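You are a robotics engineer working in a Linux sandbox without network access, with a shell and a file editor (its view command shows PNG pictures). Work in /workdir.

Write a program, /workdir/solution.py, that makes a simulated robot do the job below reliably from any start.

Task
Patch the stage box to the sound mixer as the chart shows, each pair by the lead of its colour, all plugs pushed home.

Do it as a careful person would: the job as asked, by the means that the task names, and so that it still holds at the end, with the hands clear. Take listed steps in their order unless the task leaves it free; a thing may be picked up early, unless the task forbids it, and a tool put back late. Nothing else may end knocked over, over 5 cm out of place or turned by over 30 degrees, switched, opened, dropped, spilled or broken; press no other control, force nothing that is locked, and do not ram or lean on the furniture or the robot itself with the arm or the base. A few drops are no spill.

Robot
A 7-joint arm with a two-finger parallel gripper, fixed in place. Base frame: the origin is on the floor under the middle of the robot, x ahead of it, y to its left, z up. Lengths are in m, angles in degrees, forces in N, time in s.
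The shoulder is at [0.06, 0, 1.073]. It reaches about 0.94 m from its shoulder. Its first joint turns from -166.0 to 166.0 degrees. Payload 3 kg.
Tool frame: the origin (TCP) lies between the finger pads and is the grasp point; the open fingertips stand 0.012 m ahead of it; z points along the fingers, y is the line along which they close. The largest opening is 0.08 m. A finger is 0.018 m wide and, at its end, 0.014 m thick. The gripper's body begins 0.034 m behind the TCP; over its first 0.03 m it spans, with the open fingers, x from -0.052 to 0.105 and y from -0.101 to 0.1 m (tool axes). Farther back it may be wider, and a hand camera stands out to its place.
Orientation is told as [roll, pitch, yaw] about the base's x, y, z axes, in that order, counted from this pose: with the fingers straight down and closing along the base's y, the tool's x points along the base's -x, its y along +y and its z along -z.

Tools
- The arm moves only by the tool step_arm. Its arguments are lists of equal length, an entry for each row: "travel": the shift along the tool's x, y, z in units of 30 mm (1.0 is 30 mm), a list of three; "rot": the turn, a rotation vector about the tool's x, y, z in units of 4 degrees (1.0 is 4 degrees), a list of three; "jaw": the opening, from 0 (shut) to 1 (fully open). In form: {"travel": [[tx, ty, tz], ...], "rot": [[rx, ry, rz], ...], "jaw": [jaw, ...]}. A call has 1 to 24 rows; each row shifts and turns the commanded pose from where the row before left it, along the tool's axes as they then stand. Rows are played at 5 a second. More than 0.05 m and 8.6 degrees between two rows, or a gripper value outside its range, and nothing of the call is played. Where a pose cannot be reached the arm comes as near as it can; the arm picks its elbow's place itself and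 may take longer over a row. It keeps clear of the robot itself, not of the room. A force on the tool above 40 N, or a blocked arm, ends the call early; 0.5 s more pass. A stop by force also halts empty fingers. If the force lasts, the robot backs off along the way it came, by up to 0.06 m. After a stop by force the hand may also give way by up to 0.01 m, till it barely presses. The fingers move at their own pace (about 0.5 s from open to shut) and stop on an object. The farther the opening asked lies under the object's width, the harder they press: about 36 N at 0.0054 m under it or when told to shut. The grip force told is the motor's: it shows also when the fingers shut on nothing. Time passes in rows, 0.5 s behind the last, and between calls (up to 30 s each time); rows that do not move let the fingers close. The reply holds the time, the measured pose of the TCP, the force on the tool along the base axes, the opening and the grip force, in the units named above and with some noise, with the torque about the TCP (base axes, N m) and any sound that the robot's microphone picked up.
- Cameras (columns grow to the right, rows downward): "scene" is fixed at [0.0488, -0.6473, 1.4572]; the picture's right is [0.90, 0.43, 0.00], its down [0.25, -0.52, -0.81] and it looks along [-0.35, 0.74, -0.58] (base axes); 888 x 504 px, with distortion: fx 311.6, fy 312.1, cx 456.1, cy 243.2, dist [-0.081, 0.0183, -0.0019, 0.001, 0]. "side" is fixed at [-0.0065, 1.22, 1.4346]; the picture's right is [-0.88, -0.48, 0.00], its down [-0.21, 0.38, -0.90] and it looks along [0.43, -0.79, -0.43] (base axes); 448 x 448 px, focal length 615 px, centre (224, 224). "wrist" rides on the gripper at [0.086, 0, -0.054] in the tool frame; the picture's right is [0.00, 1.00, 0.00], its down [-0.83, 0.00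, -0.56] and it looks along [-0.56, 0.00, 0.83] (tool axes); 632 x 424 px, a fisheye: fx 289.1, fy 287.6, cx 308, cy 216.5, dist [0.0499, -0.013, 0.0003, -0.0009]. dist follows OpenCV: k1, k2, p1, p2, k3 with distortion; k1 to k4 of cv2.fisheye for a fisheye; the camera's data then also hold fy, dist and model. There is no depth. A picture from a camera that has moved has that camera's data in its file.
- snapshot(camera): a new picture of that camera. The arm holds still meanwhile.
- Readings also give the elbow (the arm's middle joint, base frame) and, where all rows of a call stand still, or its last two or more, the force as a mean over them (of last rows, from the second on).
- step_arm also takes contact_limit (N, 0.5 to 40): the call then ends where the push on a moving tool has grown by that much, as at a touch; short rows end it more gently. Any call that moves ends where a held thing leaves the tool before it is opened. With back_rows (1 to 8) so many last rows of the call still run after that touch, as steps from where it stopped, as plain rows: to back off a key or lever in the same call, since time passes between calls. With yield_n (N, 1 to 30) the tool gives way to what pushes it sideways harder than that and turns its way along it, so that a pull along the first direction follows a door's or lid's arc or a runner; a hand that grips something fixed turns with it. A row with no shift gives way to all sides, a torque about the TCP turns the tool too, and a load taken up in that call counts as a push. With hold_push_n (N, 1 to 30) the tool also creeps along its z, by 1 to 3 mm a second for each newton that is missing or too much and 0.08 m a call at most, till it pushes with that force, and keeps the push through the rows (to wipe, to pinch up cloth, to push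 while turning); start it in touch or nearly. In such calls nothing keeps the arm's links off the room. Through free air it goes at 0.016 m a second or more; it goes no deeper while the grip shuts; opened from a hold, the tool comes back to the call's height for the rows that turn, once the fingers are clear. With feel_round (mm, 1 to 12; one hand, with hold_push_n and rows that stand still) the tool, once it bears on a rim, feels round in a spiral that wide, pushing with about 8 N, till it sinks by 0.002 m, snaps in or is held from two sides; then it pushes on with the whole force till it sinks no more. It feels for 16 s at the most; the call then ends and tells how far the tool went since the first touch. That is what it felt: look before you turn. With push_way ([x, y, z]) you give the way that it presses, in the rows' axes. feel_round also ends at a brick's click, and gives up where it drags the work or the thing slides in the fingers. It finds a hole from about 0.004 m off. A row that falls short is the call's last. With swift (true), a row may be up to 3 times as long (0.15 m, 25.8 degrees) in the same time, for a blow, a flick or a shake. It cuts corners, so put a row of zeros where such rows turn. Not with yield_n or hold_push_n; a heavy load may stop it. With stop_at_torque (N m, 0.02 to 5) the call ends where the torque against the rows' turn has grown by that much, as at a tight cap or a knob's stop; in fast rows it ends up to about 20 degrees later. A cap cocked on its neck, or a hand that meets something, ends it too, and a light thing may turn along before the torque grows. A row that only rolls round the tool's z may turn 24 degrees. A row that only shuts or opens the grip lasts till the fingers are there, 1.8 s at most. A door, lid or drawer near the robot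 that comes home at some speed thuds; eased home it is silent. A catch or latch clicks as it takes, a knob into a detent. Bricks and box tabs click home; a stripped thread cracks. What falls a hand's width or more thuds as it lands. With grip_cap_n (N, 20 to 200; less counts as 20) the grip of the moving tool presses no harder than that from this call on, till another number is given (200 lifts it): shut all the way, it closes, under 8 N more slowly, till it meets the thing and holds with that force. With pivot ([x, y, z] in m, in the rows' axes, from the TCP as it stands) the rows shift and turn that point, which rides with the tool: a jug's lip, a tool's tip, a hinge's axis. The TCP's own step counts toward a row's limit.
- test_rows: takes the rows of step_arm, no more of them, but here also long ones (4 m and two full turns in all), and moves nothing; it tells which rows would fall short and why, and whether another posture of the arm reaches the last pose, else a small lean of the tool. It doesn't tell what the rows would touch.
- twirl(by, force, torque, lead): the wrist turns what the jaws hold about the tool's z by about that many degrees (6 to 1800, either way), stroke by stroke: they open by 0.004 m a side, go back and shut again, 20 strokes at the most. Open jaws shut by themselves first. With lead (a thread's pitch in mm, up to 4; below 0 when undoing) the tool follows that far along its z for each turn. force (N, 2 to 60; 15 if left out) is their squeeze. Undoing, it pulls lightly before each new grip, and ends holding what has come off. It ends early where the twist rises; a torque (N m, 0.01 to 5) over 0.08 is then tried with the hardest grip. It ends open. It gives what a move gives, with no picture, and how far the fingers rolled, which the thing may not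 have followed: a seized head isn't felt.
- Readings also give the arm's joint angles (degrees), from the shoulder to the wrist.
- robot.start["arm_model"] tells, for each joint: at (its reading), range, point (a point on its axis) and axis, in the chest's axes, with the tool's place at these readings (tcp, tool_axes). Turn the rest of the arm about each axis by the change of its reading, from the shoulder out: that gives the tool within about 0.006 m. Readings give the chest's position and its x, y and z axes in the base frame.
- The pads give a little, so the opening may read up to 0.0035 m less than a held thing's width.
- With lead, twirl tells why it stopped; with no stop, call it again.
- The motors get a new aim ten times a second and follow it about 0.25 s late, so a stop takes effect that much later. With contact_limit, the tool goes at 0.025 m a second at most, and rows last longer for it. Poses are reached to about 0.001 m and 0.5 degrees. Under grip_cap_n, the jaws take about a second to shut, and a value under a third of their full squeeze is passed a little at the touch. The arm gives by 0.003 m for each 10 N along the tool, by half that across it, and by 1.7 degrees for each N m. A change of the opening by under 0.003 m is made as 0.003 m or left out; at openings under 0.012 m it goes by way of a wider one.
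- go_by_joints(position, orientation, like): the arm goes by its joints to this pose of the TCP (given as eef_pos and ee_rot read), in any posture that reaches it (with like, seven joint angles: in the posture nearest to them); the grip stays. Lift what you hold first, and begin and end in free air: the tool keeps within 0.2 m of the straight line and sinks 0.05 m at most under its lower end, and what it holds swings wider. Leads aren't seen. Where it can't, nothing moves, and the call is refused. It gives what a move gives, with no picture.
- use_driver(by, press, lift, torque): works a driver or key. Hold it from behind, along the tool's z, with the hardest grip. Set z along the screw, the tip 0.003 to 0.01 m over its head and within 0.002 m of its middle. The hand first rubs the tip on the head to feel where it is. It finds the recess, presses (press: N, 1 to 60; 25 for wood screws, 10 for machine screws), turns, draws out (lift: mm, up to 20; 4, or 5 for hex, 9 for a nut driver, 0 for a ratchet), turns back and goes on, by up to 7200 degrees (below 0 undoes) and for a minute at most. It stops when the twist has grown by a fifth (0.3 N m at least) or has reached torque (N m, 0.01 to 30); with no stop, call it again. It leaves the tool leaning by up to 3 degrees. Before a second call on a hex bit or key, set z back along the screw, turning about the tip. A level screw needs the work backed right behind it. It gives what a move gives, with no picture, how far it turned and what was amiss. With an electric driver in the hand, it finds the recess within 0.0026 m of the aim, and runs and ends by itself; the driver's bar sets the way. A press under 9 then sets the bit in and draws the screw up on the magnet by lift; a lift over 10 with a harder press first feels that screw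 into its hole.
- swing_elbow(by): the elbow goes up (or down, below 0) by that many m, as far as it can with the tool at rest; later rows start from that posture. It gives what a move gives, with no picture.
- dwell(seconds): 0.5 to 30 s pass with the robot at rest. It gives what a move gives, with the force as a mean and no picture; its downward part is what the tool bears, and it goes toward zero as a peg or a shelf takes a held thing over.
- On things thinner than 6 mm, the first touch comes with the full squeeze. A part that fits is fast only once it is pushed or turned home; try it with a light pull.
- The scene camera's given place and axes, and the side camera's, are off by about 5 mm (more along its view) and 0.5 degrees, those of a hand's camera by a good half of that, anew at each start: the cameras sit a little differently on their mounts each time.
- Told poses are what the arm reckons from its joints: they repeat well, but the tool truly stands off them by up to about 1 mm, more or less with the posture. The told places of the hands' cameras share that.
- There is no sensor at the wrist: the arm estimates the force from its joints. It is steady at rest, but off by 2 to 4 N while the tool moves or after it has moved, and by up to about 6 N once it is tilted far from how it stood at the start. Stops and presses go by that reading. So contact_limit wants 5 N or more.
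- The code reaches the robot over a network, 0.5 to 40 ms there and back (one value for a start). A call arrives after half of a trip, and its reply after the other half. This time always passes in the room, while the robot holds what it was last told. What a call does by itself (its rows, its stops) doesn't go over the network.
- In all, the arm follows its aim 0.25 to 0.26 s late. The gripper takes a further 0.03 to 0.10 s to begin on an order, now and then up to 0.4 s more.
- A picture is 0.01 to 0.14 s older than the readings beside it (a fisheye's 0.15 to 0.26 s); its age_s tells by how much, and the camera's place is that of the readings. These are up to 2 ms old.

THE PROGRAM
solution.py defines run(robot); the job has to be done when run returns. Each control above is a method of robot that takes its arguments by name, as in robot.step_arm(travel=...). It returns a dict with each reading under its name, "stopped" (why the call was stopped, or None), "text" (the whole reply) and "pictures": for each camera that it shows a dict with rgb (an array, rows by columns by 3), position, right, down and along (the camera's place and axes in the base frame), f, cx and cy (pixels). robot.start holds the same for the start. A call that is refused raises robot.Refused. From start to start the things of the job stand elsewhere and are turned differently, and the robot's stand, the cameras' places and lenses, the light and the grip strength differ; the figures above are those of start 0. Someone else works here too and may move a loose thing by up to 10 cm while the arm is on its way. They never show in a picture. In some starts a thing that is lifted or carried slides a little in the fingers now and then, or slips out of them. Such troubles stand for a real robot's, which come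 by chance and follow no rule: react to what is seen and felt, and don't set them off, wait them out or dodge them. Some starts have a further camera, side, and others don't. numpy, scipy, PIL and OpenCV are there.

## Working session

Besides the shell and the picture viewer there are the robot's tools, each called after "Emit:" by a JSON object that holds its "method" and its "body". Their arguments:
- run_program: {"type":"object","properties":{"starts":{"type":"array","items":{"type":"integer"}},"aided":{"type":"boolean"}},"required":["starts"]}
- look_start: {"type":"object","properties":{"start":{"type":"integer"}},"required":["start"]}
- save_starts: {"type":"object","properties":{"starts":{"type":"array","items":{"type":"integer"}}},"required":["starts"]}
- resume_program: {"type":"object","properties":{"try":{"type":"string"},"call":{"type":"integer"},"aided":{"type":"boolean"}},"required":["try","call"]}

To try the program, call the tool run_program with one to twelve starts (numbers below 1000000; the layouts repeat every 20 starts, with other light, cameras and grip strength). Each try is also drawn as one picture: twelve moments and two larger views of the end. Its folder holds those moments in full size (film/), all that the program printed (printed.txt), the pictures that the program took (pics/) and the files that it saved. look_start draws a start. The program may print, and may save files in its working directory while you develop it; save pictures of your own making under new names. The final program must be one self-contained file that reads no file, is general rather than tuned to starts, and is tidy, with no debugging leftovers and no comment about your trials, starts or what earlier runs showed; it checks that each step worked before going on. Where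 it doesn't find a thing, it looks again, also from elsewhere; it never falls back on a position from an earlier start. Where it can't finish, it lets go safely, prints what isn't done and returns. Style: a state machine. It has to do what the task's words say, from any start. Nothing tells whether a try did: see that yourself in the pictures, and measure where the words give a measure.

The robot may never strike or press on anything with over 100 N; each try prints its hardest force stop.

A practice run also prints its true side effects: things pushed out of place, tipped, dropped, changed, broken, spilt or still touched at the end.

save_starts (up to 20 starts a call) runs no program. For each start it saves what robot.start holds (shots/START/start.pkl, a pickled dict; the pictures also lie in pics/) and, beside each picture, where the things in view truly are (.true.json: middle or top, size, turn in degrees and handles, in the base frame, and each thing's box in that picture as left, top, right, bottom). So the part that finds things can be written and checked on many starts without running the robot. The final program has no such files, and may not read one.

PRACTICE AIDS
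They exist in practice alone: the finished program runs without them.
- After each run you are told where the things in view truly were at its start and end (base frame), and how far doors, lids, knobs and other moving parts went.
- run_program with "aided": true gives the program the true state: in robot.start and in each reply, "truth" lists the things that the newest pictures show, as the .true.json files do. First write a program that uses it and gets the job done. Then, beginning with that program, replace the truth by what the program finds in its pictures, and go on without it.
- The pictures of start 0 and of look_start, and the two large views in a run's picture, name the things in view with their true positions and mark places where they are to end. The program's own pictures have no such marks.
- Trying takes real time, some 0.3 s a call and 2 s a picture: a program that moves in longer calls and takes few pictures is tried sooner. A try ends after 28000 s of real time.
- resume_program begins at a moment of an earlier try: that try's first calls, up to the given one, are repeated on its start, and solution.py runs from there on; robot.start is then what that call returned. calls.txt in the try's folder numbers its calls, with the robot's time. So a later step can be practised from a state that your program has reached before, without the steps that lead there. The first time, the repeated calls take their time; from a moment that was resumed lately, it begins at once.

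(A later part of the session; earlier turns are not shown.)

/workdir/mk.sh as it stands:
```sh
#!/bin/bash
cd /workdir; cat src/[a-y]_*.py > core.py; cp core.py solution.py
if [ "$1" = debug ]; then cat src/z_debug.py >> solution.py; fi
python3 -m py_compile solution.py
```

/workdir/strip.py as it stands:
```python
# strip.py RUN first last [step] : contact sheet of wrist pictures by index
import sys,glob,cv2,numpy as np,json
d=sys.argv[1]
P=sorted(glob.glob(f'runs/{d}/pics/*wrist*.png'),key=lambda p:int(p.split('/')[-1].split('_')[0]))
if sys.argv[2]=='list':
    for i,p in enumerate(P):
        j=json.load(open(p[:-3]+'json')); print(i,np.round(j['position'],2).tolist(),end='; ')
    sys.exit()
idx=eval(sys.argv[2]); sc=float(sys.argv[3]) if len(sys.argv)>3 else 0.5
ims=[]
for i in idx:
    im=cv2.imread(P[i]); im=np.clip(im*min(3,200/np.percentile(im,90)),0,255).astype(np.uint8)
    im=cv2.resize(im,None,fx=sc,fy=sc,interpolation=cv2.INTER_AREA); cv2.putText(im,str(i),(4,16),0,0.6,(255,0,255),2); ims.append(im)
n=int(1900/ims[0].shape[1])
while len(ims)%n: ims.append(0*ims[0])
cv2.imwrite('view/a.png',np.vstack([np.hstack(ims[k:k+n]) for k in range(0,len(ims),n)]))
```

```bash
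cd /workdir && cat src/f_room.py; sed -n 1,110p src/a_head.py
```

```text
# --------------------------------------------------------------------------
# Room for the hand
# --------------------------------------------------------------------------

class Purpose(Enum):
    """Why a plug is moved to another place on the table."""
    MAKE_ROOM = auto()    # for the hand; its cord stays as taut as it is
    DRAW_OUT = auto()     # so that its cord will just span to the socket of the other end
    TUG = auto()          # so that its cord pulls the other plug along


@dataclass
class Grasp:
    """A way to take a plug, with the plug as it will lie between the shut fingers."""
    plug: Plug
    pose: Pose
    opening: float    # of the fingers as they come down
    width: float      # of what they shut on

    def fits(self, opening):
        """Whether the shut fingers' opening is that of this grasp."""
        return abs(opening + PAD_GIVE - self.width) < 0.003

    def pose_for(self, laid):
        """The hand's pose that puts the plug in another place."""
        turn = laid.yaw - self.plug.yaw
        offset = Rotation.from_euler("z", turn, degrees=True).apply(self.pose.position - self.plug.centre)
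        return replace(self.pose, position=laid.centre + offset, yaw=self.pose.yaw + turn)


@lru_cache(maxsize=None)
def hand_points(opening):
    """Points all over the underside of the hand, in the tool frame."""
    parts = [grid(*(np.linspace(low, high, int(abs(high - low) / 0.009) + 2) for low, high in part[:2]), [max(part[2])])
             for part in hand_parts(opening)]
    return np.concatenate(parts)


def partner_of(end):
    return end[0], 1 - end[1]


def find_edge(views, front):
    """The table's front edge, as a box's face: the straightest step of colour before `front`."""
    centre = front.middle - 0.25 * front.inward - SOCKET_HEIGHT * UP
    sheet = Sheet(centre, front.right, -front.inward, 0.9, 0.4, 0.002)
    lines = [Box(front.middle - out * front.inward, front.yaw + turn)
             for out, turn in grid(np.arange(0.14, 0.36, 0.002), np.arange(-15, 15.1, 0.25))]
    cells = sheet.cells([line.middle + np.outer(np.linspace(-0.44, 0.44, 111), line.right) for line in lines])
    support = length = 0
    for view in views:
        image, covered = sheet.draw(view)
        image = np.log(cv2.medianBlur(image.astype(np.uint8), 9).astype(np.float32) + 25)
        step = np.linalg.norm(cv2.Sobel(image - blur(image, 3), cv2.CV_32F, 0, 1), axis=-1)
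        seen = sample(cv2.erode(covered.astype(np.float32), disc(5)), cells)
        support += (np.tanh(sample(step, cells) / 0.3) * seen).sum(1)
        length += seen.sum(1)
    return lines[np.argmax(support / (length + 20))]


class Table:
    """What is known of the things on the table, and where that leaves room for the hand."""

    def __init__(self, arm, boxes, marks, edge):
        self.arm, self.boxes, self.marks, self.edge = arm, boxes, marks, edge
        self.front, self.surveyed = between(boxes), list(boxes)
        self.height = boxes[0].middle[2] - SOCKET_HEIGHT
        self.sockets = {}      # (colour, box number): socket number
        self.seated = set()    # those of these ends that are plugged in
        self.loose = {}        # end: the plug that is to go there
        self.maps = []         # of the latest scan
        self.misses = []       # the hand's poses in which it failed to take a plug aside

    def socket(self, end):
        return self.boxes[end[1]].socket(self.sockets[end])

    def seated_plug(self, end):
        inward = self.boxes[end[1]].inward
        return Plug(end[0], self.socket(end) + (HOME_DEPTH - PIN_END) * inward, inward)

    def steadiness(self, end):
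        """The push on this end's socket that its box bears without sliding or turning."""
        lever = flat_distance(self.socket(end), self.boxes[end[1]].middle)
        return BOX_FRICTION / np.hypot(1, lever / FRICTION_RADIUS)

    def from_edge(self, point):
        return -self.edge.local(point)[..., 1]

    def slack(self, end):
        """How much cord is left over, and would shove the lead's other plug along, once this end is plugged in."""
        other, bend = self.loose.get(partner_of(end)), self.seated_plug(end).point(-CORD_BEND)
        return 0.0 if other is None else EASY_SPAN - flat_distance(bend, other.centre)

    def track_boxes(self, view):
        """Follow a box that is in view, since a push may shift it."""
        for number, box in enumerate(self.boxes):
            if abs(box.local(view.position)[0]) < 0.1:
                found = track_box(view, box, self.marks[number])
                ends = [0, SOCKETS - 1]
                if found is not None and np.linalg.norm(found.socket(ends) - box.socket(ends), axis=-1).max() > 0.001:
                    self.boxes[number] = found

    def hidden(self, view):
        """A mask of the pixels where the hand, a box or a seated plug hides the table."""
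        edges = np.linspace(-BOX_LENGTH / 2, BOX_LENGTH / 2, 11)
        solids = [box.middle + grid(stretch, [0, BOX_DEPTH], [-SOCKET_HEIGHT, BOX_HEIGHT - SOCKET_HEIGHT])
                  @ [box.right, box.inward, UP] for box in self.boxes for stretch in zip(edges, edges[1:])]
        solids += [self.seated_plug(end).solid(BOOT_END, BARREL_HALF, BARREL_RADIUS + 0.001) for end in self.seated]
        return np.maximum(view.hand, view.cover(solids))

    def map(self, view, centre, width, depth):
        centre = np.array([centre[0], centre[1], self.height + BARREL_RADIUS])
        sheet = Sheet(centre, self.front.right, -self.front.inward, width, depth, 0.001)
        return TableMap(view, sheet, self.hidden(view), self.from_edge(sheet.points) > 0.002)

    def clearance(self, pose, opening, others):
        """The least gap between the hand and the things that it must not touch."""
        points = pose.position + hand_points(round(opening, 3)) @ pose.axes.T
        body = points[(points - pose.position) @ pose.axes[:, 2] < -0.02]
        gaps = [min(box.distance(points).min() for box in self.boxes) - 0.003,
                body[:, 2].min() - self.height - 2 * BARREL_RADIUS]
        spines = [plug.spine() for plug in others if flat_distance(plug.centre, pose.position) < 0.1]
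        along = np.arange(BARREL_HALF, BOOT_END, -0.005)
        spines += [(self.seated_plug(end).point(along), np.where(along > -BARREL_HALF, 0.009, 0.006))
                   for end in self.seated if flat_distance(self.socket(end), pose.position) < 0.15]
        for centres, radii in spines:
            offsets = points[:, None] - centres
            offsets[..., 2] = np.maximum(offsets[..., 2], 0)
            gaps.append((np.linalg.norm(offsets, axis=-1) - radii).min())
        return float(min(gaps))

    def lean_for(self, end):
        """The least lean at which the arm can push a plug into this socket with some stretch to spare."""
        box = self.boxes[end[1]]
        for lean in range(4, 21):
            if self.arm.reaches(Pose(self.socket(end) + 0.01 * UP, box.yaw, lean), 0.008):
                break
        return lean

    def others(self, plug):
        return [other for other in self.loose.values()
                if other.colour != plug.colour or flat_distance(other.centre, plug.centre) > 0.03]

    def best_grasp(self, grasps, others, spare):
        """The first of some grasps that has ample room, or else the roomiest, or None."""
        best, most_room = None, spare - 0.0015
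        for grasp in grasps:
            if self.arm.reaches(grasp.pose, 2 * spare) and sum(map(grasp.pose.is_like, self.misses)) < 2:
                room = self.clearance(grasp.pose, grasp.opening, others)
                if room > most_room + 0.0005:
                    best, most_room = grasp, room
                if room > 0.002 + spare:
                    break
        return best

    def side_grasp(self, plug, end, spare=0.0, others=None):
        """A grasp by the flanks with which the plug can be pushed into its socket, or None."""
        side, lean = unit(np.cross(UP, plug.axis)), self.lean_for(end) + plug.slope

        def ways():
            for opening, aside, along in itertools.product((0.028, 0.024, 0.02), (0, -1, 1), (-0.002, -0.005, 0.001)):
                grip = plug.point(along) + aside * (opening / 2 - 0.0095) * side
                pose = Pose(grip + (FINGERTIP - DEEP_GRIP) * UP, plug.yaw, lean)
                yield Grasp(plug, pose, opening, 2 * BARREL_RADIUS)

        return self.best_grasp(ways(), self.others(plug) if others is None else others, spare)

    def any_grasp(self, plug, spare=0.0, daring=False):
        """A grasp that is good enough to move the plug: by the ends of its barrel or by its flanks, or None.

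        Fingers that both lean and stand askew may squeeze the plug out: that takes `daring`.
        """
        def stances(turn, skew):
            if heading(plug.yaw + turn) @ self.front.inward < 0:
                turn += 180
            both_ways = [(turn, lean) for lean in (0, 10, 18, 24, 28)]
            both_ways += [(turn + 180, -lean) for lean in (0, 10, 20, 30)]
            return [stance for stance in both_ways if daring or skew == 0 or abs(stance[1]) <= 10]

        def ways(skew):
            for aside, (turn, lean) in itertools.product((0, -0.003, 0.003), stances(90, skew)):
                pose = Pose(plug.centre + BARREL_HALF * abs(plug.axis[2]) * UP, plug.yaw + turn, lean).spun(skew)
                across, closing, along = pose.axes.T
                squared = Plug(plug.colour, plug.centre, closing * np.sign(closing @ plug.axis))
                pose = pose.shifted(aside * across - (FINGERTIP + PINCH_RISE) * along)
                yield Grasp(squared, pose, PINCH_OPENING, 2 * BARREL_HALF)
            squared = Plug(plug.colour, plug.centre, heading(plug.yaw + skew))
            for turn, lean in stances(0, skew):
                pose = Pose(plug.centre, squared.yaw + turn, lean)
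                rise = FINGER_HALF_WIDTH * abs(pose.axes[2, 0]) - DEEP_GRIP
                yield Grasp(squared, pose.shifted(rise * UP - FINGERTIP * pose.axes[:, 2]), 0.027, 2 * BARREL_RADIUS)

        grasps = (self.best_grasp(ways(skew), self.others(plug), spare) for skew in (0, -6, 6, -12, 12, -20, 20))
        return next((grasp for grasp in grasps if grasp is not None), None)

    def cord_grasp(self, plug, table_map, spare=0.0):
        """A grasp by a stretch of the plug's cord that no other cord lies beside or hangs over, or None."""
        eye = table_map.view.position
        hanging = [point for end in self.seated for point in self.seated_plug(end).point(np.arange(-0.13, 0, 0.01))]
        choices = [(length, point, yaw, skew) for length, point, yaw in table_map.follow_cord(plug)
                   if length > 0.045 and all(flat_distance(point, other) > 0.035 for other in hanging)
                   for skew in (0, -15, 15, -30, 30, -45, 45)]

        def ways():
            for length, point, yaw, skew in sorted(choices, key=lambda choice: choice[0] + 0.0015 * abs(choice[3])):
                slant, axis = np.radians(abs(skew)), -heading(yaw + skew)
                opening = 2 * (FINGER_HALF_WIDTH * np.tan(slant) + CORD_RADIUS / np.cos(slant) + 0.006)
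                swept = grid(np.linspace(-0.01, 0.01, 11), np.linspace(-1, 1, 31) * (opening / 2 + 0.013))
                swept = swept @ [axis, np.cross(UP, axis)]
                beside = point + swept[np.abs(swept @ heading(yaw + 90)) > 2.2 * CORD_RADIUS]
                if table_map.read(table_map.cords, beside).mean() > 0.02:
                    continue
                point = eye + (point - eye) * (self.height + CORD_RADIUS - eye[2]) / (point[2] - eye[2])
                trailing = Plug(plug.colour, point + length * axis, axis)
                for turn in (0, 180):
                    pose = Pose(point, trailing.yaw + turn).at_height(self.height + FINGERTIP + 0.0005)
                    yield Grasp(trailing, pose, opening, 2 * CORD_RADIUS)

        return self.best_grasp(ways(), [plug, *self.others(plug)], spare)

    def grasps_to_move(self, plug, table_map, spare, daring):
        """The grasps that there is room for to move a plug aside, the surest first."""
        grasps = [self.any_grasp(plug, spare), self.cord_grasp(plug, table_map, spare)]
        if daring and grasps[0] is None:
            grasps.append(self.any_grasp(plug, spare, daring))
        return [grasp for grasp in grasps if grasp is not None]

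    def nearest_map(self, point):
        return min(self.maps, key=lambda table_map: flat_distance(table_map.view.position, point))

    def clutter(self, points):
        """How surely something lies at these points of the table, by the latest scan."""
        nearest = self.nearest_map(points.mean(0))
        return nearest.read(nearest.clutter, points)

    def in_the_way(self, end):
        """The ends whose plugs this end's plug would shut in, or its cord would sweep against the box.

        So are those that can hardly be taken even now, as each lead that is plugged in makes that harder.
        """
        box, width = self.boxes[end[1]], 0.105 if partner_of(end) in self.seated else 0.05
        afterwards = copy(self)
        afterwards.seated = self.seated | {end}

        def is_at_risk(plug):
            aside = np.abs((plug.spine()[0] - self.socket(end)) @ box.right).min()
            return aside < width or aside < 0.15 and afterwards.any_grasp(plug, SPARE) is None

        def is_hemmed_in(plug):
            from_boxes = min(each.distance(plug.centre) for each in self.boxes)
            return from_boxes < 0.05 and self.any_grasp(plug, 2 * SPARE) is None

        return [other for other, plug in self.loose.items()
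                if other != end and (box.distance(plug.centre) < 0.1 and is_at_risk(plug) or is_hemmed_in(plug))]

    def awkwardness(self, laid, end, source, others):
        """How ill a place suits a plug whose cord comes from `source`, as a length."""
        from_boxes = min(box.distance(laid.centre) for box in self.boxes)
        own_socket = self.front.local(self.socket(end))[0]
        past_socket = np.sign(own_socket) * (self.front.local(laid.centre)[0] - own_socket)
        spine, side = laid.spine()[0], np.cross(UP, laid.axis)
        beside = laid.centre + grid([-0.008, 0, 0.008], np.linspace(-0.016, 0.016, 11)) @ [laid.axis, side]
        cord = laid.centre + np.outer(np.arange(0.03, 0.2, 0.01), unit((source - laid.centre) * [1, 1, 0]))
        gap, cord_gap = 0.04, 0.03
        for other in others:
            gap = min(gap, np.linalg.norm(spine[:, None] - other.point([BOOT_END, 0, 0.02, PIN_END]), axis=-1).min())
            cord_gap = min(cord_gap, np.linalg.norm(cord - other.centre, axis=-1).min())
        return (0.15 * self.clutter(spine).mean() + 0.1 * self.clutter(beside).mean() - 4 * gap - 4 * cord_gap
                + 2 * max(0.15 - from_boxes, 0) + 2 * max(0.05 - self.from_edge(laid.centre), 0)
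                + 1.5 * max(0.02 - past_socket, 0))

    def free_place(self, end, grasp, purpose):
        """The hand's pose for laying a plug where it can be taken by its flanks, or None."""
        plug, partner, others = grasp.plug, partner_of(end), self.others(grasp.plug)
        bend = self.seated_plug(partner).point(-CORD_BEND)
        if partner in self.seated:
            source = bend
        else:
            source = self.loose[partner].centre if partner in self.loose else plug.point(-CORD_LENGTH)
        anchor, span, least, weight = {
            Purpose.MAKE_ROOM: (source, flat_distance(plug.centre, source), -np.inf, 1),
            Purpose.DRAW_OUT: (bend, EASY_SPAN, -np.inf, 2),
            Purpose.TUG: (source, CORD_LENGTH - 2 * BOOT_END + TUG_LENGTH, -0.6 * TUG_LENGTH, 2),
        }[purpose]
        swing = 0.5 * np.clip(wrap(plug.yaw - yaw_of(plug.centre - source)), -40, 40)
        side = np.sign(self.front.local(self.socket(end))[0])
        places = []
        for across, from_edge in grid(np.arange(0.1, 0.431, 0.015), np.arange(0.025, 0.2, 0.005)):
            centre = self.edge.middle + side * across * self.edge.right + from_edge * self.edge.inward
            centre[2] = self.height + BARREL_RADIUS
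            pull = flat_distance(centre, anchor) - span
            if least < pull < max(EASY_SPAN - span, 0) + 0.06:
                laid = Plug(plug.colour, centre, heading(yaw_of(centre - source) + swing))
                cost = (0.5 * flat_distance(centre, plug.centre) + 0.5 * abs(from_edge - self.from_edge(plug.centre))
                        + weight * abs(pull) + self.awkwardness(laid, end, source, others))
                places.append((cost, laid))
        best_places = [laid for _, laid in sorted(places, key=lambda place: place[0])[:80]]
        for springs, place, turn in itertools.product(((0, -12, 12), (0,)), best_places, (0, -15, 15, -30, 30)):
            laid = [Plug(place.colour, place.centre, heading(place.yaw + turn + spring)) for spring in springs]
            pose = grasp.pose_for(laid[0])
            if (self.arm.reaches(pose) and self.clearance(pose, grasp.opening, others) > 0.001
                    and all(self.side_grasp(each, end, SPARE, others) for each in laid)):
                return pose
        return None


"""Patch the stage box to the sound mixer as the chart shows.

The hand camera finds the two rows of sockets and reads the chart against the
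labels on the boxes.  Then one plug after the other is picked up, measured in
the fingers and pushed home.  A plug that the hand cannot take from the side is
first taken by the ends of its barrel or by its cord, and laid where there is room.

Lengths are in metres and angles in degrees.
"""
import itertools
from collections import Counter
from copy import copy
from dataclasses import dataclass, replace
from enum import Enum, auto
from functools import cached_property, lru_cache

import cv2
import numpy as np
from scipy.optimize import least_squares, linear_sum_assignment
from scipy.spatial.transform import Rotation

UP = np.array([0.0, 0.0, 1.0])

# A plug, measured along its axis from the middle of its barrel.
BARREL_HALF, BARREL_RADIUS = 0.0152, 0.007
PIN_END, PIN_RADIUS = 0.045, 0.0032
BOOT_END, BOOT_MIDDLE = -0.025, -0.0205
SEEN_BARREL = (-0.0148, 0.0151, 0.00675)    # its back, front and radius, as their edges show in a picture
SEEN_PIN = (0.044, 0.003)                   # the same for its tip and radius
CORD_RADIUS, CORD_LENGTH = 0.0025, 0.51
CORD_BEND, EASY_SPAN = 0.11, 0.45           # a seated plug's cord bends so far back, and then spans this
HUES = {"red": (335, 372), "orange": (12, 41), "yellow": (41, 75), "green": (95, 170), "blue": (182, 232)}
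COLOURS = (*HUES, "white")

# A box and its row of sockets.
SOCKETS, SOCKET_PITCH, SOCKET_HEIGHT = 6, 0.04, 0.04
RING_RADIUS, HOLE_RADIUS, LABEL_RISE = 0.0086, 0.004, 0.022
HOME_DEPTH, HOME_TOLERANCE = 0.0305, 0.0015  # of a pin's tip behind the ring
BOX_LENGTH, BOX_DEPTH, BOX_HEIGHT = 0.26, 0.12, 0.076
BOX_FRICTION, FRICTION_RADIUS = 28.0, 0.07    # N, and the lever at which it resists a turn
FARTHEST_SHOVE = 0.03
USUAL_TABLE_HEIGHT = 0.75

# The arm and the hand.
WRIST_TO_TCP, WRIST_OFFSET, LONGEST_STRETCH = 0.207, 0.088, 0.708
YAW_RANGE = (-108, 198)
FINGERTIP, FINGER_HALF_WIDTH, FULL_OPENING = 0.012, 0.009, 0.08

# How the hand works.
DEEP_GRIP = 0.0048                          # the fingertips' depth under a plug's axis
PINCH_RISE, PINCH_OPENING = 0.004, 0.044    # their height over it, and their gap, for a pinch
SAG = 0.0006                                # by how much a pin that has entered its hole is raised
SPARE = 0.002                               # room for the error of a plug's place in a scan
HOVER, CARRY_HEIGHT, TRAVEL_HEIGHT = 0.045, 0.1, 0.135
PAD_GIVE = 0.001                            # by which the opening reads less than a held thing's width
TUG_LENGTH = 0.07                           # by which a plug is drawn out of a tight spot by its cord
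SNAG_FORCE = 7.5                            # N; far less than it takes to drag a box by a cord
OVERVIEW = (0.1, 0.2, 0, -15)               # the hand for a view from above: out, height, turn and lean


# --------------------------------------------------------------------------
# Geometry
# --------------------------------------------------------------------------

def unit(v):
    v = np.asarray(v, float)
    return v / (np.linalg.norm(v, axis=-1, keepdims=True) + 1e-12)


def heading(yaw):
    """The level unit vector at this yaw."""
    return np.array([np.cos(np.radians(yaw)), np.sin(np.radians(yaw)), 0.0])


def yaw_of(v):
    return float(np.degrees(np.arctan2(v[1], v[0])))


def wrap(angle):
    return (angle + 180.0) % 360.0 - 180.0


def flat_distance(a, b):
    return float(np.linalg.norm((np.asarray(a) - b)[:2]))


def tool_axes(yaw, lean=0.0, roll=0.0):
    """Tool axes with the camera facing `yaw` and the fingers leaning that way by `lean`."""
    turn = Rotation.from_euler("xyz", [roll, -lean, yaw], degrees=True)
    return turn.as_matrix() @ np.diag([-1.0, 1.0, -1.0])


@dataclass
class Pose:
    """A place of the TCP, with the hand's angles as in `tool_axes`."""
    position: np.ndarray
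    yaw: float
    lean: float = 0.0
    roll: float = 0.0

    @classmethod
    def of(cls, reading):
        roll, pitch, yaw = reading["ee_rot"]
        return cls(np.array(reading["eef_pos"], float), yaw, -pitch, roll)

    @cached_property
    def axes(self):
        return tool_axes(self.yaw, self.lean, self.roll)

    def shifted(self, offset):
```

```bash
cd /workdir && python strip.py 044_start1103 "[40,41,42,43,44,45]" 0.98 && sed -n 196,226p runs/044_start1103/calls.txt | tr '\n' ';'
```

```text
196 287.3 s step_arm;197 287.3 s snapshot;198 288.8 s step_arm;199 289.7 s step_arm;200 292.8 s step_arm;201 295.0 s step_arm;202 295.7 s step_arm;203 296.5 s step_arm;204 297.2 s step_arm;205 297.9 s step_arm;206 298.6 s step_arm;207 299.4 s step_arm;208 300.1 s step_arm;209 300.8 s step_arm;210 303.0 s step_arm;211 303.9 s step_arm;212 305.7 s step_arm;213 308.9 s step_arm;214 310.2 s step_arm;215 310.9 s step_arm;216 310.9 s snapshot;217 312.9 s step_arm;218 314.0 s step_arm;219 314.0 s snapshot;220 315.7 s step_arm;221 318.2 s step_arm;222 319.6 s step_arm;223 320.5 s step_arm;224 321.2 s step_arm;225 321.9 s step_arm;226 322.7 s step_arm;
```

View /workdir/view/a.png

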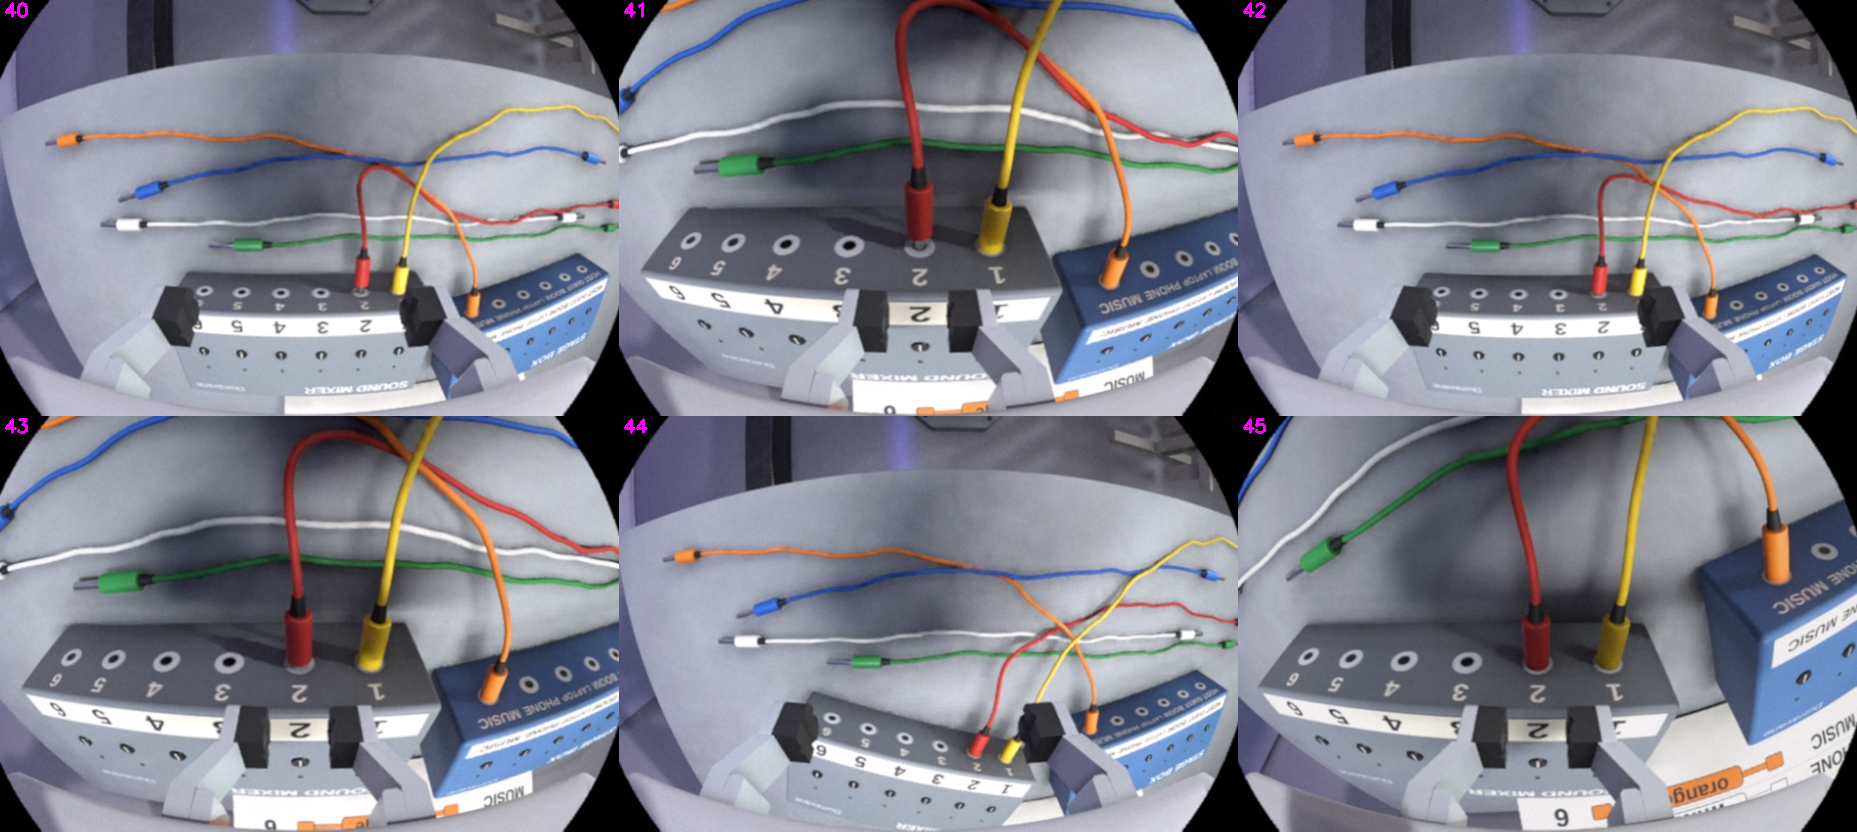

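```bash
cd /workdir && cat > solution.py <<'EOF'
import numpy as np
def run(robot):
    print(robot.start["text"][:900])
    r = robot.dwell(seconds=1.0)
    print(r["text"][:600])
    robot.snapshot(camera="wrist")
    robot.snapshot(camera="scene")
EOF
```

```text
(no output)
```

Emit:
{"method": "resume_program", "body": {"try": "044_start1103", "call": 253}}

```text
start 1103: the program ran to its end; ended at 353 s after 3 calls; force stops 2, the hardest at 40 N; side effects: pb red is still touched; picture: runs/045_start1103/film.png
truly, at the start (base frame, m): red lead middle [0.422, 0.549, 0.743]; red plug middle [0.224, 0.761, 0.747], turned -137.0 degrees; red plug middle [0.621, 0.339, 0.747], turned 44.0 degrees; yellow lead middle [0.416, 0.385, 0.743]; yellow plug middle [0.204, 0.583, 0.747], turned -135.0 degrees; yellow plug middle [0.628, 0.188, 0.747], turned 51.0 degrees; green lead middle [0.459, 0.566, 0.743]; green plug middle [0.258, 0.775, 0.747], turned -137.0 degrees; green plug middle [0.661, 0.358, 0.747], turned 45.0 degrees; blue lead middle [0.475, 0.431, 0.744]; blue plug middle [0.255, 0.62, 0.747], turned 44.0 degrees; blue plug middle [0.689, 0.236, 0.747], turned -132.0 degrees; white lead middle [0.539, 0.449, 0.743]; white plug middle [0.339, 0.659, 0.747], turned 53.0 degrees; white plug middle [0.74, 0.24, 0.747], turned 56.0 degrees; orange lead middle [0.387, 0.49, 0.743]
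truly, at the end (base frame, m): red lead middle [0.425, 0.565, 0.75]; red plug middle [0.218, 0.758, 0.747], turned 45.0 degrees; red plug middle [0.643, 0.515, 0.78], turned 115.0 degrees; yellow lead middle [0.356, 0.551, 0.753]; yellow plug middle [0.123, 0.698, 0.747], turned 41.0 degrees; yellow plug middle [0.626, 0.552, 0.78], turned 140.0 degrees; green lead middle [0.459, 0.566, 0.743]; green plug middle [0.258, 0.775, 0.747], turned -137.0 degrees; green plug middle [0.661, 0.358, 0.747], turned 44.0 degrees; blue lead middle [0.467, 0.425, 0.744]; blue plug middle [0.256, 0.623, 0.747], turned -148.0 degrees; blue plug middle [0.689, 0.24, 0.747], turned -131.0 degrees; white lead middle [0.54, 0.45, 0.743]; white plug middle [0.34, 0.66, 0.747], turned -136.0 degrees; white plug middle [0.74, 0.241, 0.747], turned 44.0 degrees; orange lead middle [0.555, 0.35, 0.749]
t: 351.6
eef_pos: [0.5755, 0.4522, 0.7833]
ee_rot: [0.2, -2.9, 43.5]
wrist_force: [0.1, -0.4, 1.6]
torque: [0.1, -0.01, 0.1]
opening: 0.0101
grip_force: 0.2
joint angles: [32.5, 46.2, 9.5, 95.6, -10.9, 36.1, 4.2]
elbow: [0.293, 0.1641, 1.233]
joints allow a turn about the tool's z of: [150.0, -240.0]
chest position: [-0.0001, 0.0001, 1.0731]
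chest axes: [[1.0, 0.0, 0.0], [0.0, 1.0, -0.0001], [0.0, 0.0001, 1.0]]
heard: snap
stops so far: 2, the hardest at 40 N
stopped in row 2: the force on the tool passed its limit at 40 N (the readings are from after the stop); the commanded pose is now the measured one
t: 353.1
eef_pos: [0.5766, 0.4517, 0.7834]
ee_rot: [0.2, -2.8, 43.5]
wrist_force: [-0.2, 0.1, 1.6]
mean force: [-0.21, 0.1, 1.71]
torque: [0.06, -0.04, 0.07]
opening: 0.0101
grip_force: 0.5
joint angles: [32.5, 46.3, 9.5, 95.5, -10.9, 36.3, 4.1]
elbow: [0.2931, 0.164, 1.2321]
chest position: [-0.0002, 0.0, 1.0731]
chest axes: [[1.0, 0.0, 0.0], [0.0, 1.0, 0.0], [0.0, 0.0, 1.0]]
stops so far: 2, the hardest at 40 N
```

```bash
cd /workdir && cat > solution.py <<'EOF'
import numpy as np
def show(tag, r):
    print(tag, r["t"], np.round(r["eef_pos"],4).tolist(), r["ee_rot"], r["wrist_force"], r["opening"], r.get("heard"), (r.get("stopped") or "")[:40])
def run(robot):
    r = robot.start
    show("start", r)
    jaw = 0.0095/0.08
    lean = np.radians(-r["ee_rot"][1])
    d = np.array([-np.cos(lean), 0, np.sin(lean)])
    for k in range(5):
        r = robot.step_arm(travel=[(d*0.0012/0.03).tolist()], rot=[[0,0,0]], jaw=[jaw])
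        show("step", r)
        if r.get("heard"): break
EOF
```

```text
(no output)
```

Emit:
{"method": "resume_program", "body": {"try": "044_start1103", "call": 252}}

```text
start 1103: the program ran to its end; ended at 351 s after 1 calls; force stops 1, the hardest at 40 N; side effects: pb red b is still touched; picture: runs/046_start1103/film.png
truly, at the start (base frame, m): red lead middle [0.422, 0.549, 0.743]; red plug middle [0.224, 0.761, 0.747], turned -137.0 degrees; red plug middle [0.621, 0.339, 0.747], turned 44.0 degrees; yellow lead middle [0.416, 0.385, 0.743]; yellow plug middle [0.204, 0.583, 0.747], turned -135.0 degrees; yellow plug middle [0.628, 0.188, 0.747], turned 51.0 degrees; green lead middle [0.459, 0.566, 0.743]; green plug middle [0.258, 0.775, 0.747], turned -137.0 degrees; green plug middle [0.661, 0.358, 0.747], turned 45.0 degrees; blue lead middle [0.475, 0.431, 0.744]; blue plug middle [0.255, 0.62, 0.747], turned 44.0 degrees; blue plug middle [0.689, 0.236, 0.747], turned -132.0 degrees; white lead middle [0.539, 0.449, 0.743]; white plug middle [0.339, 0.659, 0.747], turned 53.0 degrees; white plug middle [0.74, 0.24, 0.747], turned 56.0 degrees; orange lead middle [0.387, 0.49, 0.743]
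truly, at the end (base frame, m): red lead middle [0.416, 0.553, 0.749]; red plug middle [0.219, 0.755, 0.747], turned 47.0 degrees; red plug middle [0.599, 0.471, 0.78], turned 138.0 degrees; yellow lead middle [0.331, 0.515, 0.75]; yellow plug middle [0.122, 0.699, 0.747], turned 42.0 degrees; yellow plug middle [0.572, 0.501, 0.78], turned 163.0 degrees; green lead middle [0.459, 0.566, 0.743]; green plug middle [0.258, 0.775, 0.747], turned -137.0 degrees; green plug middle [0.661, 0.358, 0.747], turned 44.0 degrees; blue lead middle [0.466, 0.424, 0.744]; blue plug middle [0.257, 0.623, 0.747], turned 42.0 degrees; blue plug middle [0.689, 0.24, 0.747], turned -124.0 degrees; white lead middle [0.54, 0.45, 0.743]; white plug middle [0.34, 0.66, 0.747], turned -136.0 degrees; white plug middle [0.74, 0.241, 0.747], turned 44.0 degrees; orange lead middle [0.554, 0.35, 0.75]
start 350.7 [0.5719, 0.447, 0.7844] [0.2, -3.2, 43.5] [-16.3, -13.2, 6.7] 0.0101 None 
step 351.5 [0.5734, 0.4483, 0.7844] [0.1, -3.2, 43.5] [-14.6, -12.3, 6.6] 0.0103 snap
```

```bash
cd /workdir && ./mk.sh >/dev/null; cat src/z_debug.py | sed -n 1,112p | cut -c1-170; grep -l " press" runs/0[34]*/trace.txt | tr '\n' ' '
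```

```text
# ---------------- debug only ----------------
from copy import deepcopy
import pickle, time, traceback
np.set_printoptions(precision=4, suppress=True, linewidth=200)
LOG = []; LINES = []
STOP_AFTER = None
RESUME = None
def say(*a): LINES.append(" ".join(str(x) for x in a))
def mm(v): return np.round(np.asarray(v) * 1000, 1).tolist()
_look = Arm.look
def look(self):
    v = _look(self); LOG.append(dict(reading={k: x for k, x in self.reading.items() if k not in ('pictures', 'text','truth')}, mount=self.mount_error.copy(), state=CUR[0]
    say(f"  pic {len(LOG)}"); return v
Arm.look = look
CUR = [None, None]; TRUTH = [None]; NCALL = [0]
_play = Arm.play
def play(self, travel, rot, **o):
    r = _play(self, travel, rot, **o); x = self.reading
    F = np.array(x['wrist_force'])
    if QUIET[0] is not None: QUIET[0].append(x); return r
    if r or 'grip_cap_n' in o or 'feel_round' in o or x.get('heard') or np.linalg.norm(F) > 8 or 'short' in x['text']:
        say(f"  call{NCALL[0]} t{x['t']:.0f} {o} F{x['wrist_force']} op{x['opening']} rot{x['ee_rot']} heard={x.get('heard')} stop={r}", 'SHORT' if 'short' in x['text'] e
    return r
Arm.play = play
_unt = Arm.untwist
def untwist(self):
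    a = self.reading['joint angles']; t = self.reading['t']; _unt(self); say('  untwist', a, self.reading['joint angles'], round(self.reading['t'] - t, 1), self.reading['
Arm.untwist = untwist
_free = Table.free_place
def free_place(self, end, g, d):
    t = time.process_time(); p = _free(self, end, g, d)
    if CUR[0] != 'choose' or p is None: say('  place', end, d.name, f"grasp op{g.opening:.3f} yaw{wrap(g.pose.yaw - self.front.yaw):.0f} lean{g.pose.lean:.0f} roll{g.pose
    return p
Table.free_place = free_place
_fit = fit_plug
def fit_plug(g, view, slack, pin=True):
    p = _fit(g, view, slack, pin); side = unit(np.cross(UP, g.axis)); d = p.centre - g.centre
    say(f"  fit {p.colour} d{mm([d @ g.axis, d @ side, d[2]])} yaw{wrap(p.yaw - g.yaw):.1f} slope{p.slope:.1f} z{p.centre[2]:.4f} s{p.score:.2f}")
    LOG[-1].setdefault('fits', []).append((deepcopy(g.__dict__), deepcopy(p.__dict__), slack)); return p
_gap = Job.gap
def gap(self, end, view):
    d = _gap(self, end, view); say(f"  gap {end} {d if d is None else round(d * 1000, 1)} heard={self.arm.heard}"); return d
Job.gap = gap
_push = Job.ease_in
def ease_in(self, way, most):
    QUIET[0] = []; inward = self.table.boxes[self.end[1]].inward; p0 = self.arm.position; d0 = self.depth() if self.held else 0
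    r = _push(self, way, most); R = QUIET[0]; QUIET[0] = None
    say(f"  push from {d0 * 1000:.1f} way {way * 1000:.1f} most {most:.0f} stiff {r}:", ' '.join(f"{(np.array(x['eef_pos']) - p0) @ inward * 1000:.1f}/{-inward @ x['wrist
    return r
Job.ease_in = ease_in
_stroke = Arm.stroke
def stroke(self, d):
    p0 = self.position; r = _stroke(self, d); say(f"  stroke {(self.position - p0) @ d * 1000:.1f} heard={self.heard}"); return r
Arm.stroke = stroke
_desc = Job.descend
def descend(self, pose):
    r = _desc(self, pose); say(f"  descend {r} miss{mm((self.arm.position - pose.position) @ pose.axes)} F{self.arm.reading['wrist_force']}"); return r
Job.descend = descend
QUIET = [None]; TR = []
_track = track_box
def track_box(view, box, marks):
    f = _track(view, box, marks); e = [0, 5]
    if f is not None:
        s = match_marks(top_marks(view, f, 0.05), marks); TR.append((s[45:56, 45:56].max(), max(s[45:56, :21].max(), s[45:56, 80:].max())))
    if f is None or np.abs(f.socket(e) - box.socket(e)).max() > 0.0007: say('  track', None if f is None else (mm(box.local(f.socket(e))[:, :2] - box.local(box.socket(e))
    return f
class Rob:
    def __init__(s, r): s.r = r; s.start = r.start; s.Refused = r.Refused
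    def __getattr__(s, n):
        f = getattr(s.r, n)
        def g(**k):
            x = f(**k); NCALL[0] += 1
            if n == 'snapshot': TRUTH[0] = x.get('truth')
            return x
        return g
def run(robot):
    rob = Rob(robot); t0 = time.process_time(); short = []
    if RESUME:
        import base64, zlib
        S = pickle.loads(zlib.decompress(base64.b64decode(RESUME))); rob.start = {**S['start'], **robot.start}
    job = Job(rob)
    if RESUME:
        job.arm.mount_error = S['mount']; job.arm.shoulder = S['shoulder']
        T = job.table = Table(job.arm, [Box(*b) for b in S['boxes']], S['marks'], None); T.sockets = S['sockets']; T.seated = S['seated']; T.edge = Box(*S['edge'])
        job.home = set(T.seated); job.snapped = set(T.seated); job.look_round = lambda: job.scan
    def wrap_state(name):
        f = getattr(Job, name)
        def g(self):
            CUR[:] = name, self.end
            say(f"{name} {self.end if name not in ('scan', 'choose') else ''} call{NCALL[0]} t{self.arm.reading['t']:.0f}")
            n = f(self); T = self.table
            if name == 'survey_boxes' and T: say('  ', T.boxes, mm(self.arm.mount_error[:3]), np.degrees(self.arm.mount_error[3:]))
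            if name == 'study_chart': say('  ', T.sockets)
            if name == 'scan':
                if T.edge is not None and not hasattr(T,'said'): T.said = say('   edge', mm(T.front.local(T.edge.middle)[1]), T.edge.yaw)
                say('  ', ' '.join(f"{e[0][0]}{e[1]}:{p.score:.2f}({T.front.local(p.centre)[0]*1000:.0f},{T.front.local(p.centre)[1]*1000:.0f},{wrap(p.yaw-T.front.yaw):.0
            if name == 'aim' and self.held: say('  held', mm(self.held.centre), self.held.axis, 'hole', mm(self.hole - T.socket(self.end)) if hasattr(self, 'hole') else '
            if T and LOG: LOG[-1]['table'] = dict(boxes=[(b.middle, b.yaw) for b in T.boxes], sockets=dict(T.sockets), seated=set(T.seated), loose={e: p.__dict__.copy() f
            if name in ('pick_up', 'move_aside', 'put_back', 'press', 'unhook') : short.append(f"{self.purpose.name[:2].lower() if name == 'move_aside' else name[:2] if n
            if STOP_AFTER and STOP_AFTER(name, self): return None
            return n
        g.__name__ = name
        setattr(Job, name, g)
    for name in STATES: 
        if hasattr(Job, name): wrap_state(name)
    try: job.run()
    except Exception: say(traceback.format_exc()); print(traceback.format_exc()[-600:])
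    print(' '.join(short), f"| pics {len(LOG)} calls {NCALL[0]} cpu {time.process_time() - t0:.0f}", 'track min %.2f margin %.2f' % (min(a for a, b in TR), min(a - b for 
    pickle.dump(LOG, open('log.pkl', 'wb')); open('trace.txt', 'w').write("\n".join(LINES))
STATES = "look_round survey_boxes study_chart scan choose pick_up move_aside carry aim insert release check press inspect put_back let_go unhook wind_up".split()
```

```bash
cd /workdir && for f in runs/0[2-4]*/trace.txt; do if grep -q "^press" $f; then echo "== $f"; awk '/^press/{p=1; print substr($0,1,40)} /^(scan|inspect)/{p=0} p&&/push from|stroke|track|gap /{print substr($0,1,190)}' $f; fi; done | tail -130 | cut -c1-175
```

```text
  gap ('yellow', 1) 5.1 heard=
press ('yellow', 1) call212 t307
  push from 0.0 way 9.1 most 14 stiff True: 1.0/1 1.3/3 1.4/8 1.6/11 1.6/14 grip 0.2
  stroke 13.3 heard=snap
  push from 0.0 way 9.1 most 14 stiff False: 0.0/13 0.1/16 1.4/14 grip 0.0
  track [[-1.9, -11.0], [-2.2, -0.5]]
  gap ('yellow', 1) 1.1 heard=snap
== runs/033_start205/trace.txt
press ('red', 0) call622 t866
  push from 0.0 way 9.5 most 14 stiff True: 1.3/3 1.5/7 1.4/10 1.4/13 1.5/15 grip 0.0
  stroke 15.0 heard=snap
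  push from 0.0 way 9.5 most 14 stiff False: 0.1/8 0.2/11 0.3/15 grip 0.0
  track [[-2.2, -11.2], [-2.5, -0.7]]
  gap ('red', 0) 0.9 heard=snap
== runs/033_start210/trace.txt
press ('red', 0) call650 t896
  push from 0.0 way 12.6 most 14 stiff True: 0.5/5 0.6/9 0.7/12 1.4/13 2.2/14 3.9/11 4.1/14 6.2/14 grip 1.5
  stroke 14.9 heard=snap
  push from 0.0 way 12.6 most 14 stiff False: 0.1/5 0.4/10 0.5/13 grip 2.2
  track [[-2.7, -12.6], [-3.0, -0.9]]
  gap ('red', 0) 0.6 heard=snap
== runs/033_start217/trace.txt
press ('red', 0) call685 t958
  push from 0.0 way 11.2 most 14 stiff True: 0.2/8 0.5/10 0.6/12 0.7/14 grip 1.6
  stroke 15.1 heard=snap
  push from 0.0 way 11.2 most 14 stiff False: 0.3/7 0.5/10 0.6/13 grip 1.4
  track [[-2.9, -9.6], [-3.2, -0.0]]
  gap ('red', 0) 2.2 heard=snap
== runs/035_start212/trace.txt
press ('orange', 1) call750 t1061
  push from 0.0 way 6.9 most 19 stiff False: 1.3/-1 1.7/1 1.8/5 1.8/8 2.0/10 2.1/13 3.2/16 3.3/17 6.0/14 6.0/17 7.4/18 grip 0.6
  track [[1.1, 0.1], [1.1, -4.2]]
  gap ('orange', 1) 1.7 heard=
== runs/035_start214/trace.txt
press ('red', 0) call795 t1156
  push from 0.0 way 5.8 most 19 stiff False: 0.4/2 0.6/6 0.7/9 0.7/12 0.9/14 2.4/13 3.2/14 5.3/11 5.4/13 7.5/14 grip 1.0
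  track [[-2.4, -5.6], [-2.5, 0.1]]
  gap ('red', 0) 0.8 heard=
== runs/036_start1000/trace.txt
press ('blue', 1) call630 t924
  push from 0.0 way 6.9 most 19 stiff False: 0.2/6 0.3/8 0.3/11 0.3/14 0.4/16 2.7/14* 2.7/17 4.2/18 5.1/18 grip 0.1
  track [[0.6, -1.0], [0.6, -2.3]]
  gap ('blue', 1) -0.2 heard=snap
== runs/036_start1002/trace.txt
press ('orange', 0) call104 t144
  push from 0.0 way 14.2 most 14 stiff True: 0.2/5 0.3/9 0.3/12 0.4/15 grip 0.0
  stroke 14.2 heard=snap
  push from 0.0 way 14.2 most 14 stiff False: 0.1/13 0.1/17 0.1/20 grip 0.0
  track [[0.7, -0.1], [0.7, -4.5]]
  gap ('orange', 0) 0.6 heard=snap
== runs/036_start1003/trace.txt
press ('red', 0) call668 t956
  push from 0.0 way 14.4 most 14 stiff True: 1.2/3 1.4/5 1.5/9 1.6/14 2.5/14 grip 9.1
  stroke 15.1 heard=
  push from 0.0 way 14.4 most 14 stiff True: 0.0/5 0.4/11 0.4/12 0.7/15 grip 3.0
  stroke 16.2 heard=snap
  push from 0.0 way 14.4 most 19 stiff False: 0.1/5 0.1/9 0.1/13 grip 16.1
  track [[-4.7, -21.4], [-5.8, -0.1]]
  gap ('red', 0) 0.7 heard=snap
== runs/036_start1004/trace.txt
press ('red', 0) call708 t1027
  push from 0.0 way 8.1 most 14 stiff False: 0.9/-4 1.5/-2 1.6/2 1.6/6 1.7/9 2.8/9 3.8/10 4.4/11 6.1/10* 6.2/12 8.2/10 grip 0.7
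  track [[-1.6, -4.0], [-1.6, 0.3]]
  gap ('red', 0) 1.7 heard=snap
== runs/036_start1006/trace.txt
press ('orange', 0) call183 t258
  push from 0.0 way 6.6 most 19 stiff True: 1.1/-1 1.8/0 2.6/2 2.7/5 2.8/9 2.8/11 2.8/16 3.0/20 grip 0.4
  gap ('orange', 0) 0.8 heard=
== runs/036_start1009/trace.txt
press ('orange', 1) call562 t787
  push from 0.0 way 14.3 most 14 stiff True: 0.9/-1 2.0/-0 2.1/5 2.2/9 2.3/12 2.3/15 grip 0.1
  stroke 15.7 heard=snap
  push from 0.0 way 14.3 most 14 stiff False: 0.3/4 0.4/7 0.7/10 grip 1.7
  track [[1.9, -0.2], [1.7, -7.6]]
  gap ('orange', 1) 0.7 heard=snap
== runs/038_start1018/trace.txt
press ('red', 0) call641 t916
  push from 0.0 way 14.7 most 14 stiff True: 1.2/0 1.6/2 1.7/6 1.8/10 1.9/13 2.0/18 grip 0.4
  stroke 15.8 heard=snap
  push from 0.0 way 14.7 most 14 stiff False: 0.1/9 0.1/14 0.2/19 grip 0.0
  track [[-1.2, -5.7], [-1.3, -0.0]]
  gap ('red', 0) -0.0 heard=snap
== runs/042_start1040/trace.txt
press ('orange', 1) call604 t856
  push from 0.0 way 12.4 most 14 stiff True: 1.1/-1 1.3/2 1.4/5 1.5/10 1.6/12 1.6/15 grip 0.2
  stroke 17.1 heard=
  push from 0.0 way 12.4 most 14 stiff True: 0.1/8 0.2/10 0.3/14 grip 0.5
  stroke 15.5 heard=snap
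  push from 0.0 way 12.4 most 19 stiff False: 0.2/6 0.4/10 0.9/13 grip 19.4
  track [[3.6, -1.8], [2.4, -24.0]]
  gap ('orange', 1) 0.2 heard=snap
== runs/042_start1041/trace.txt
press ('red', 0) call637 t922
  push from 0.0 way 14.7 most 14 stiff True: 0.1/3 0.3/9 0.3/12 0.3/14 grip 0.0
  stroke 16.1 heard=snap
  push from 0.0 way 14.7 most 14 stiff False: 0.1/7 0.2/9 0.3/13 grip 0.5
  track [[-1.7, -5.9], [-1.8, -0.2]]
  gap ('red', 0) 1.2 heard=snap
== runs/042_start1046/trace.txt
press ('orange', 0) call167 t240
  push from 0.0 way 15.8 most 14 stiff True: 1.6/1 1.7/4 1.9/6 1.9/9 2.0/12 2.1/15 grip 0.6
  stroke 15.2 heard=snap
  push from 0.0 way 15.8 most 14 stiff False: 0.0/12 0.1/14 0.1/17 grip 0.2
  track [[1.0, -0.5], [0.9, -6.1]]
  gap ('orange', 0) 2.7 heard=snap
== runs/042_start1047/trace.txt
press ('red', 0) call738 t1036
  push from 0.0 way 6.4 most 19 stiff False: 1.2/-1 1.5/3 1.6/6 1.7/11 1.9/14 3.2/14 3.2/15 4.5/14 5.7/14 6.9/14 grip 0.1
  track [[-1.7, -4.2], [-1.7, 0.6]]
  gap ('red', 0) 2.2 heard=
== runs/042_start1074/trace.txt
press ('orange', 0) call216 t318
  push from 0.0 way 10.0 most 14 stiff True: 1.3/1 1.5/4 1.7/7 1.7/10 1.8/13 1.8/19 grip 0.3
  stroke 7.5 heard=snap
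  track [[0.2, 0.3], [0.2, -2.4]]
  gap ('orange', 0) 0.5 heard=snap
== runs/042_start1075/trace.txt
press ('red', 0) call742 t1076
  push from 0.0 way 11.4 most 14 stiff True: 1.0/1 1.2/3 1.3/7 1.6/11 1.7/13 2.8/14 grip 0.2
  stroke 14.6 heard=snap
  push from 0.0 way 11.4 most 14 stiff False: 0.2/8 0.3/12 0.3/15 grip 2.1
  track [[-3.4, -10.2], [-3.6, 0.3]]
  gap ('red', 0) 1.7 heard=snap
== runs/043_start316/trace.txt
press ('orange', 0) call173 t252
  push from 0.0 way 15.6 most 14 stiff True: 0.6/1 0.7/3 0.8/6 1.0/12 1.0/15 grip 0.4
  stroke 14.7 heard=snap
  push from 0.0 way 15.6 most 14 stiff False: 0.0/9 0.1/16 0.2/19 grip 1.1
  track [[0.6, 0.1], [0.6, -3.9]]
  gap ('orange', 0) -0.1 heard=snap
```

```bash
cd /workdir && cat > x_stroke.py <<'EOF'
import numpy as np
def show(tag, r):
    print(tag, r["t"], np.round(r["eef_pos"],4).tolist(), r["ee_rot"], r["wrist_force"], r["opening"], r["grip_force"], r.get("heard"), (r.get("stopped") or "")[:40])
def run(robot):
    r = robot.start
    jaw = 0.0095/0.08
    lean = np.radians(-r["ee_rot"][1])
    d = np.array([-np.cos(lean), 0, np.sin(lean)])
    r = robot.step_arm(travel=[(d*l/0.03).tolist() for l in LENGTHS], rot=[[0,0,0]]*len(LENGTHS), jaw=[jaw]*len(LENGTHS))
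    show("stroke", r)
EOF
(cat x_stroke.py; echo "LENGTHS=(0.02,-0.008)") > solution.py
```

```text
(no output)
```

Emit:
{"method": "resume_program", "body": {"try": "044_start1103", "call": 252}}

```text
start 1103: the program ran to its end; ended at 352 s after 1 calls; force stops 1, the hardest at 40 N; side effects: pb red is still touched; picture: runs/047_start1103/film.png
truly, at the start (base frame, m): red lead middle [0.422, 0.549, 0.743]; red plug middle [0.224, 0.761, 0.747], turned -137.0 degrees; red plug middle [0.621, 0.339, 0.747], turned 44.0 degrees; yellow lead middle [0.416, 0.385, 0.743]; yellow plug middle [0.204, 0.583, 0.747], turned -135.0 degrees; yellow plug middle [0.628, 0.188, 0.747], turned 51.0 degrees; green lead middle [0.459, 0.566, 0.743]; green plug middle [0.258, 0.775, 0.747], turned -137.0 degrees; green plug middle [0.661, 0.358, 0.747], turned 45.0 degrees; blue lead middle [0.475, 0.431, 0.744]; blue plug middle [0.255, 0.62, 0.747], turned 44.0 degrees; blue plug middle [0.689, 0.236, 0.747], turned -132.0 degrees; white lead middle [0.539, 0.449, 0.743]; white plug middle [0.339, 0.659, 0.747], turned 53.0 degrees; white plug middle [0.74, 0.24, 0.747], turned 56.0 degrees; orange lead middle [0.387, 0.49, 0.743]
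truly, at the end (base frame, m): red lead middle [0.424, 0.565, 0.75]; red plug middle [0.218, 0.758, 0.747], turned 45.0 degrees; red plug middle [0.643, 0.515, 0.78], turned 115.0 degrees; yellow lead middle [0.356, 0.551, 0.753]; yellow plug middle [0.123, 0.698, 0.747], turned 41.0 degrees; yellow plug middle [0.626, 0.552, 0.78], turned 140.0 degrees; green lead middle [0.459, 0.566, 0.743]; green plug middle [0.258, 0.775, 0.747], turned -137.0 degrees; green plug middle [0.661, 0.358, 0.747], turned 44.0 degrees; blue lead middle [0.467, 0.425, 0.744]; blue plug middle [0.256, 0.623, 0.747], turned -148.0 degrees; blue plug middle [0.689, 0.24, 0.747], turned -131.0 degrees; white lead middle [0.54, 0.45, 0.743]; white plug middle [0.34, 0.66, 0.747], turned -136.0 degrees; white plug middle [0.74, 0.241, 0.747], turned 44.0 degrees; orange lead middle [0.555, 0.35, 0.749]
stroke 351.6 [0.5757, 0.4523, 0.7833] [0.2, -2.9, 43.5] [0.1, -0.4, 1.6] 0.0101 0.7 snap stopped in row 2: the force on the tool
```

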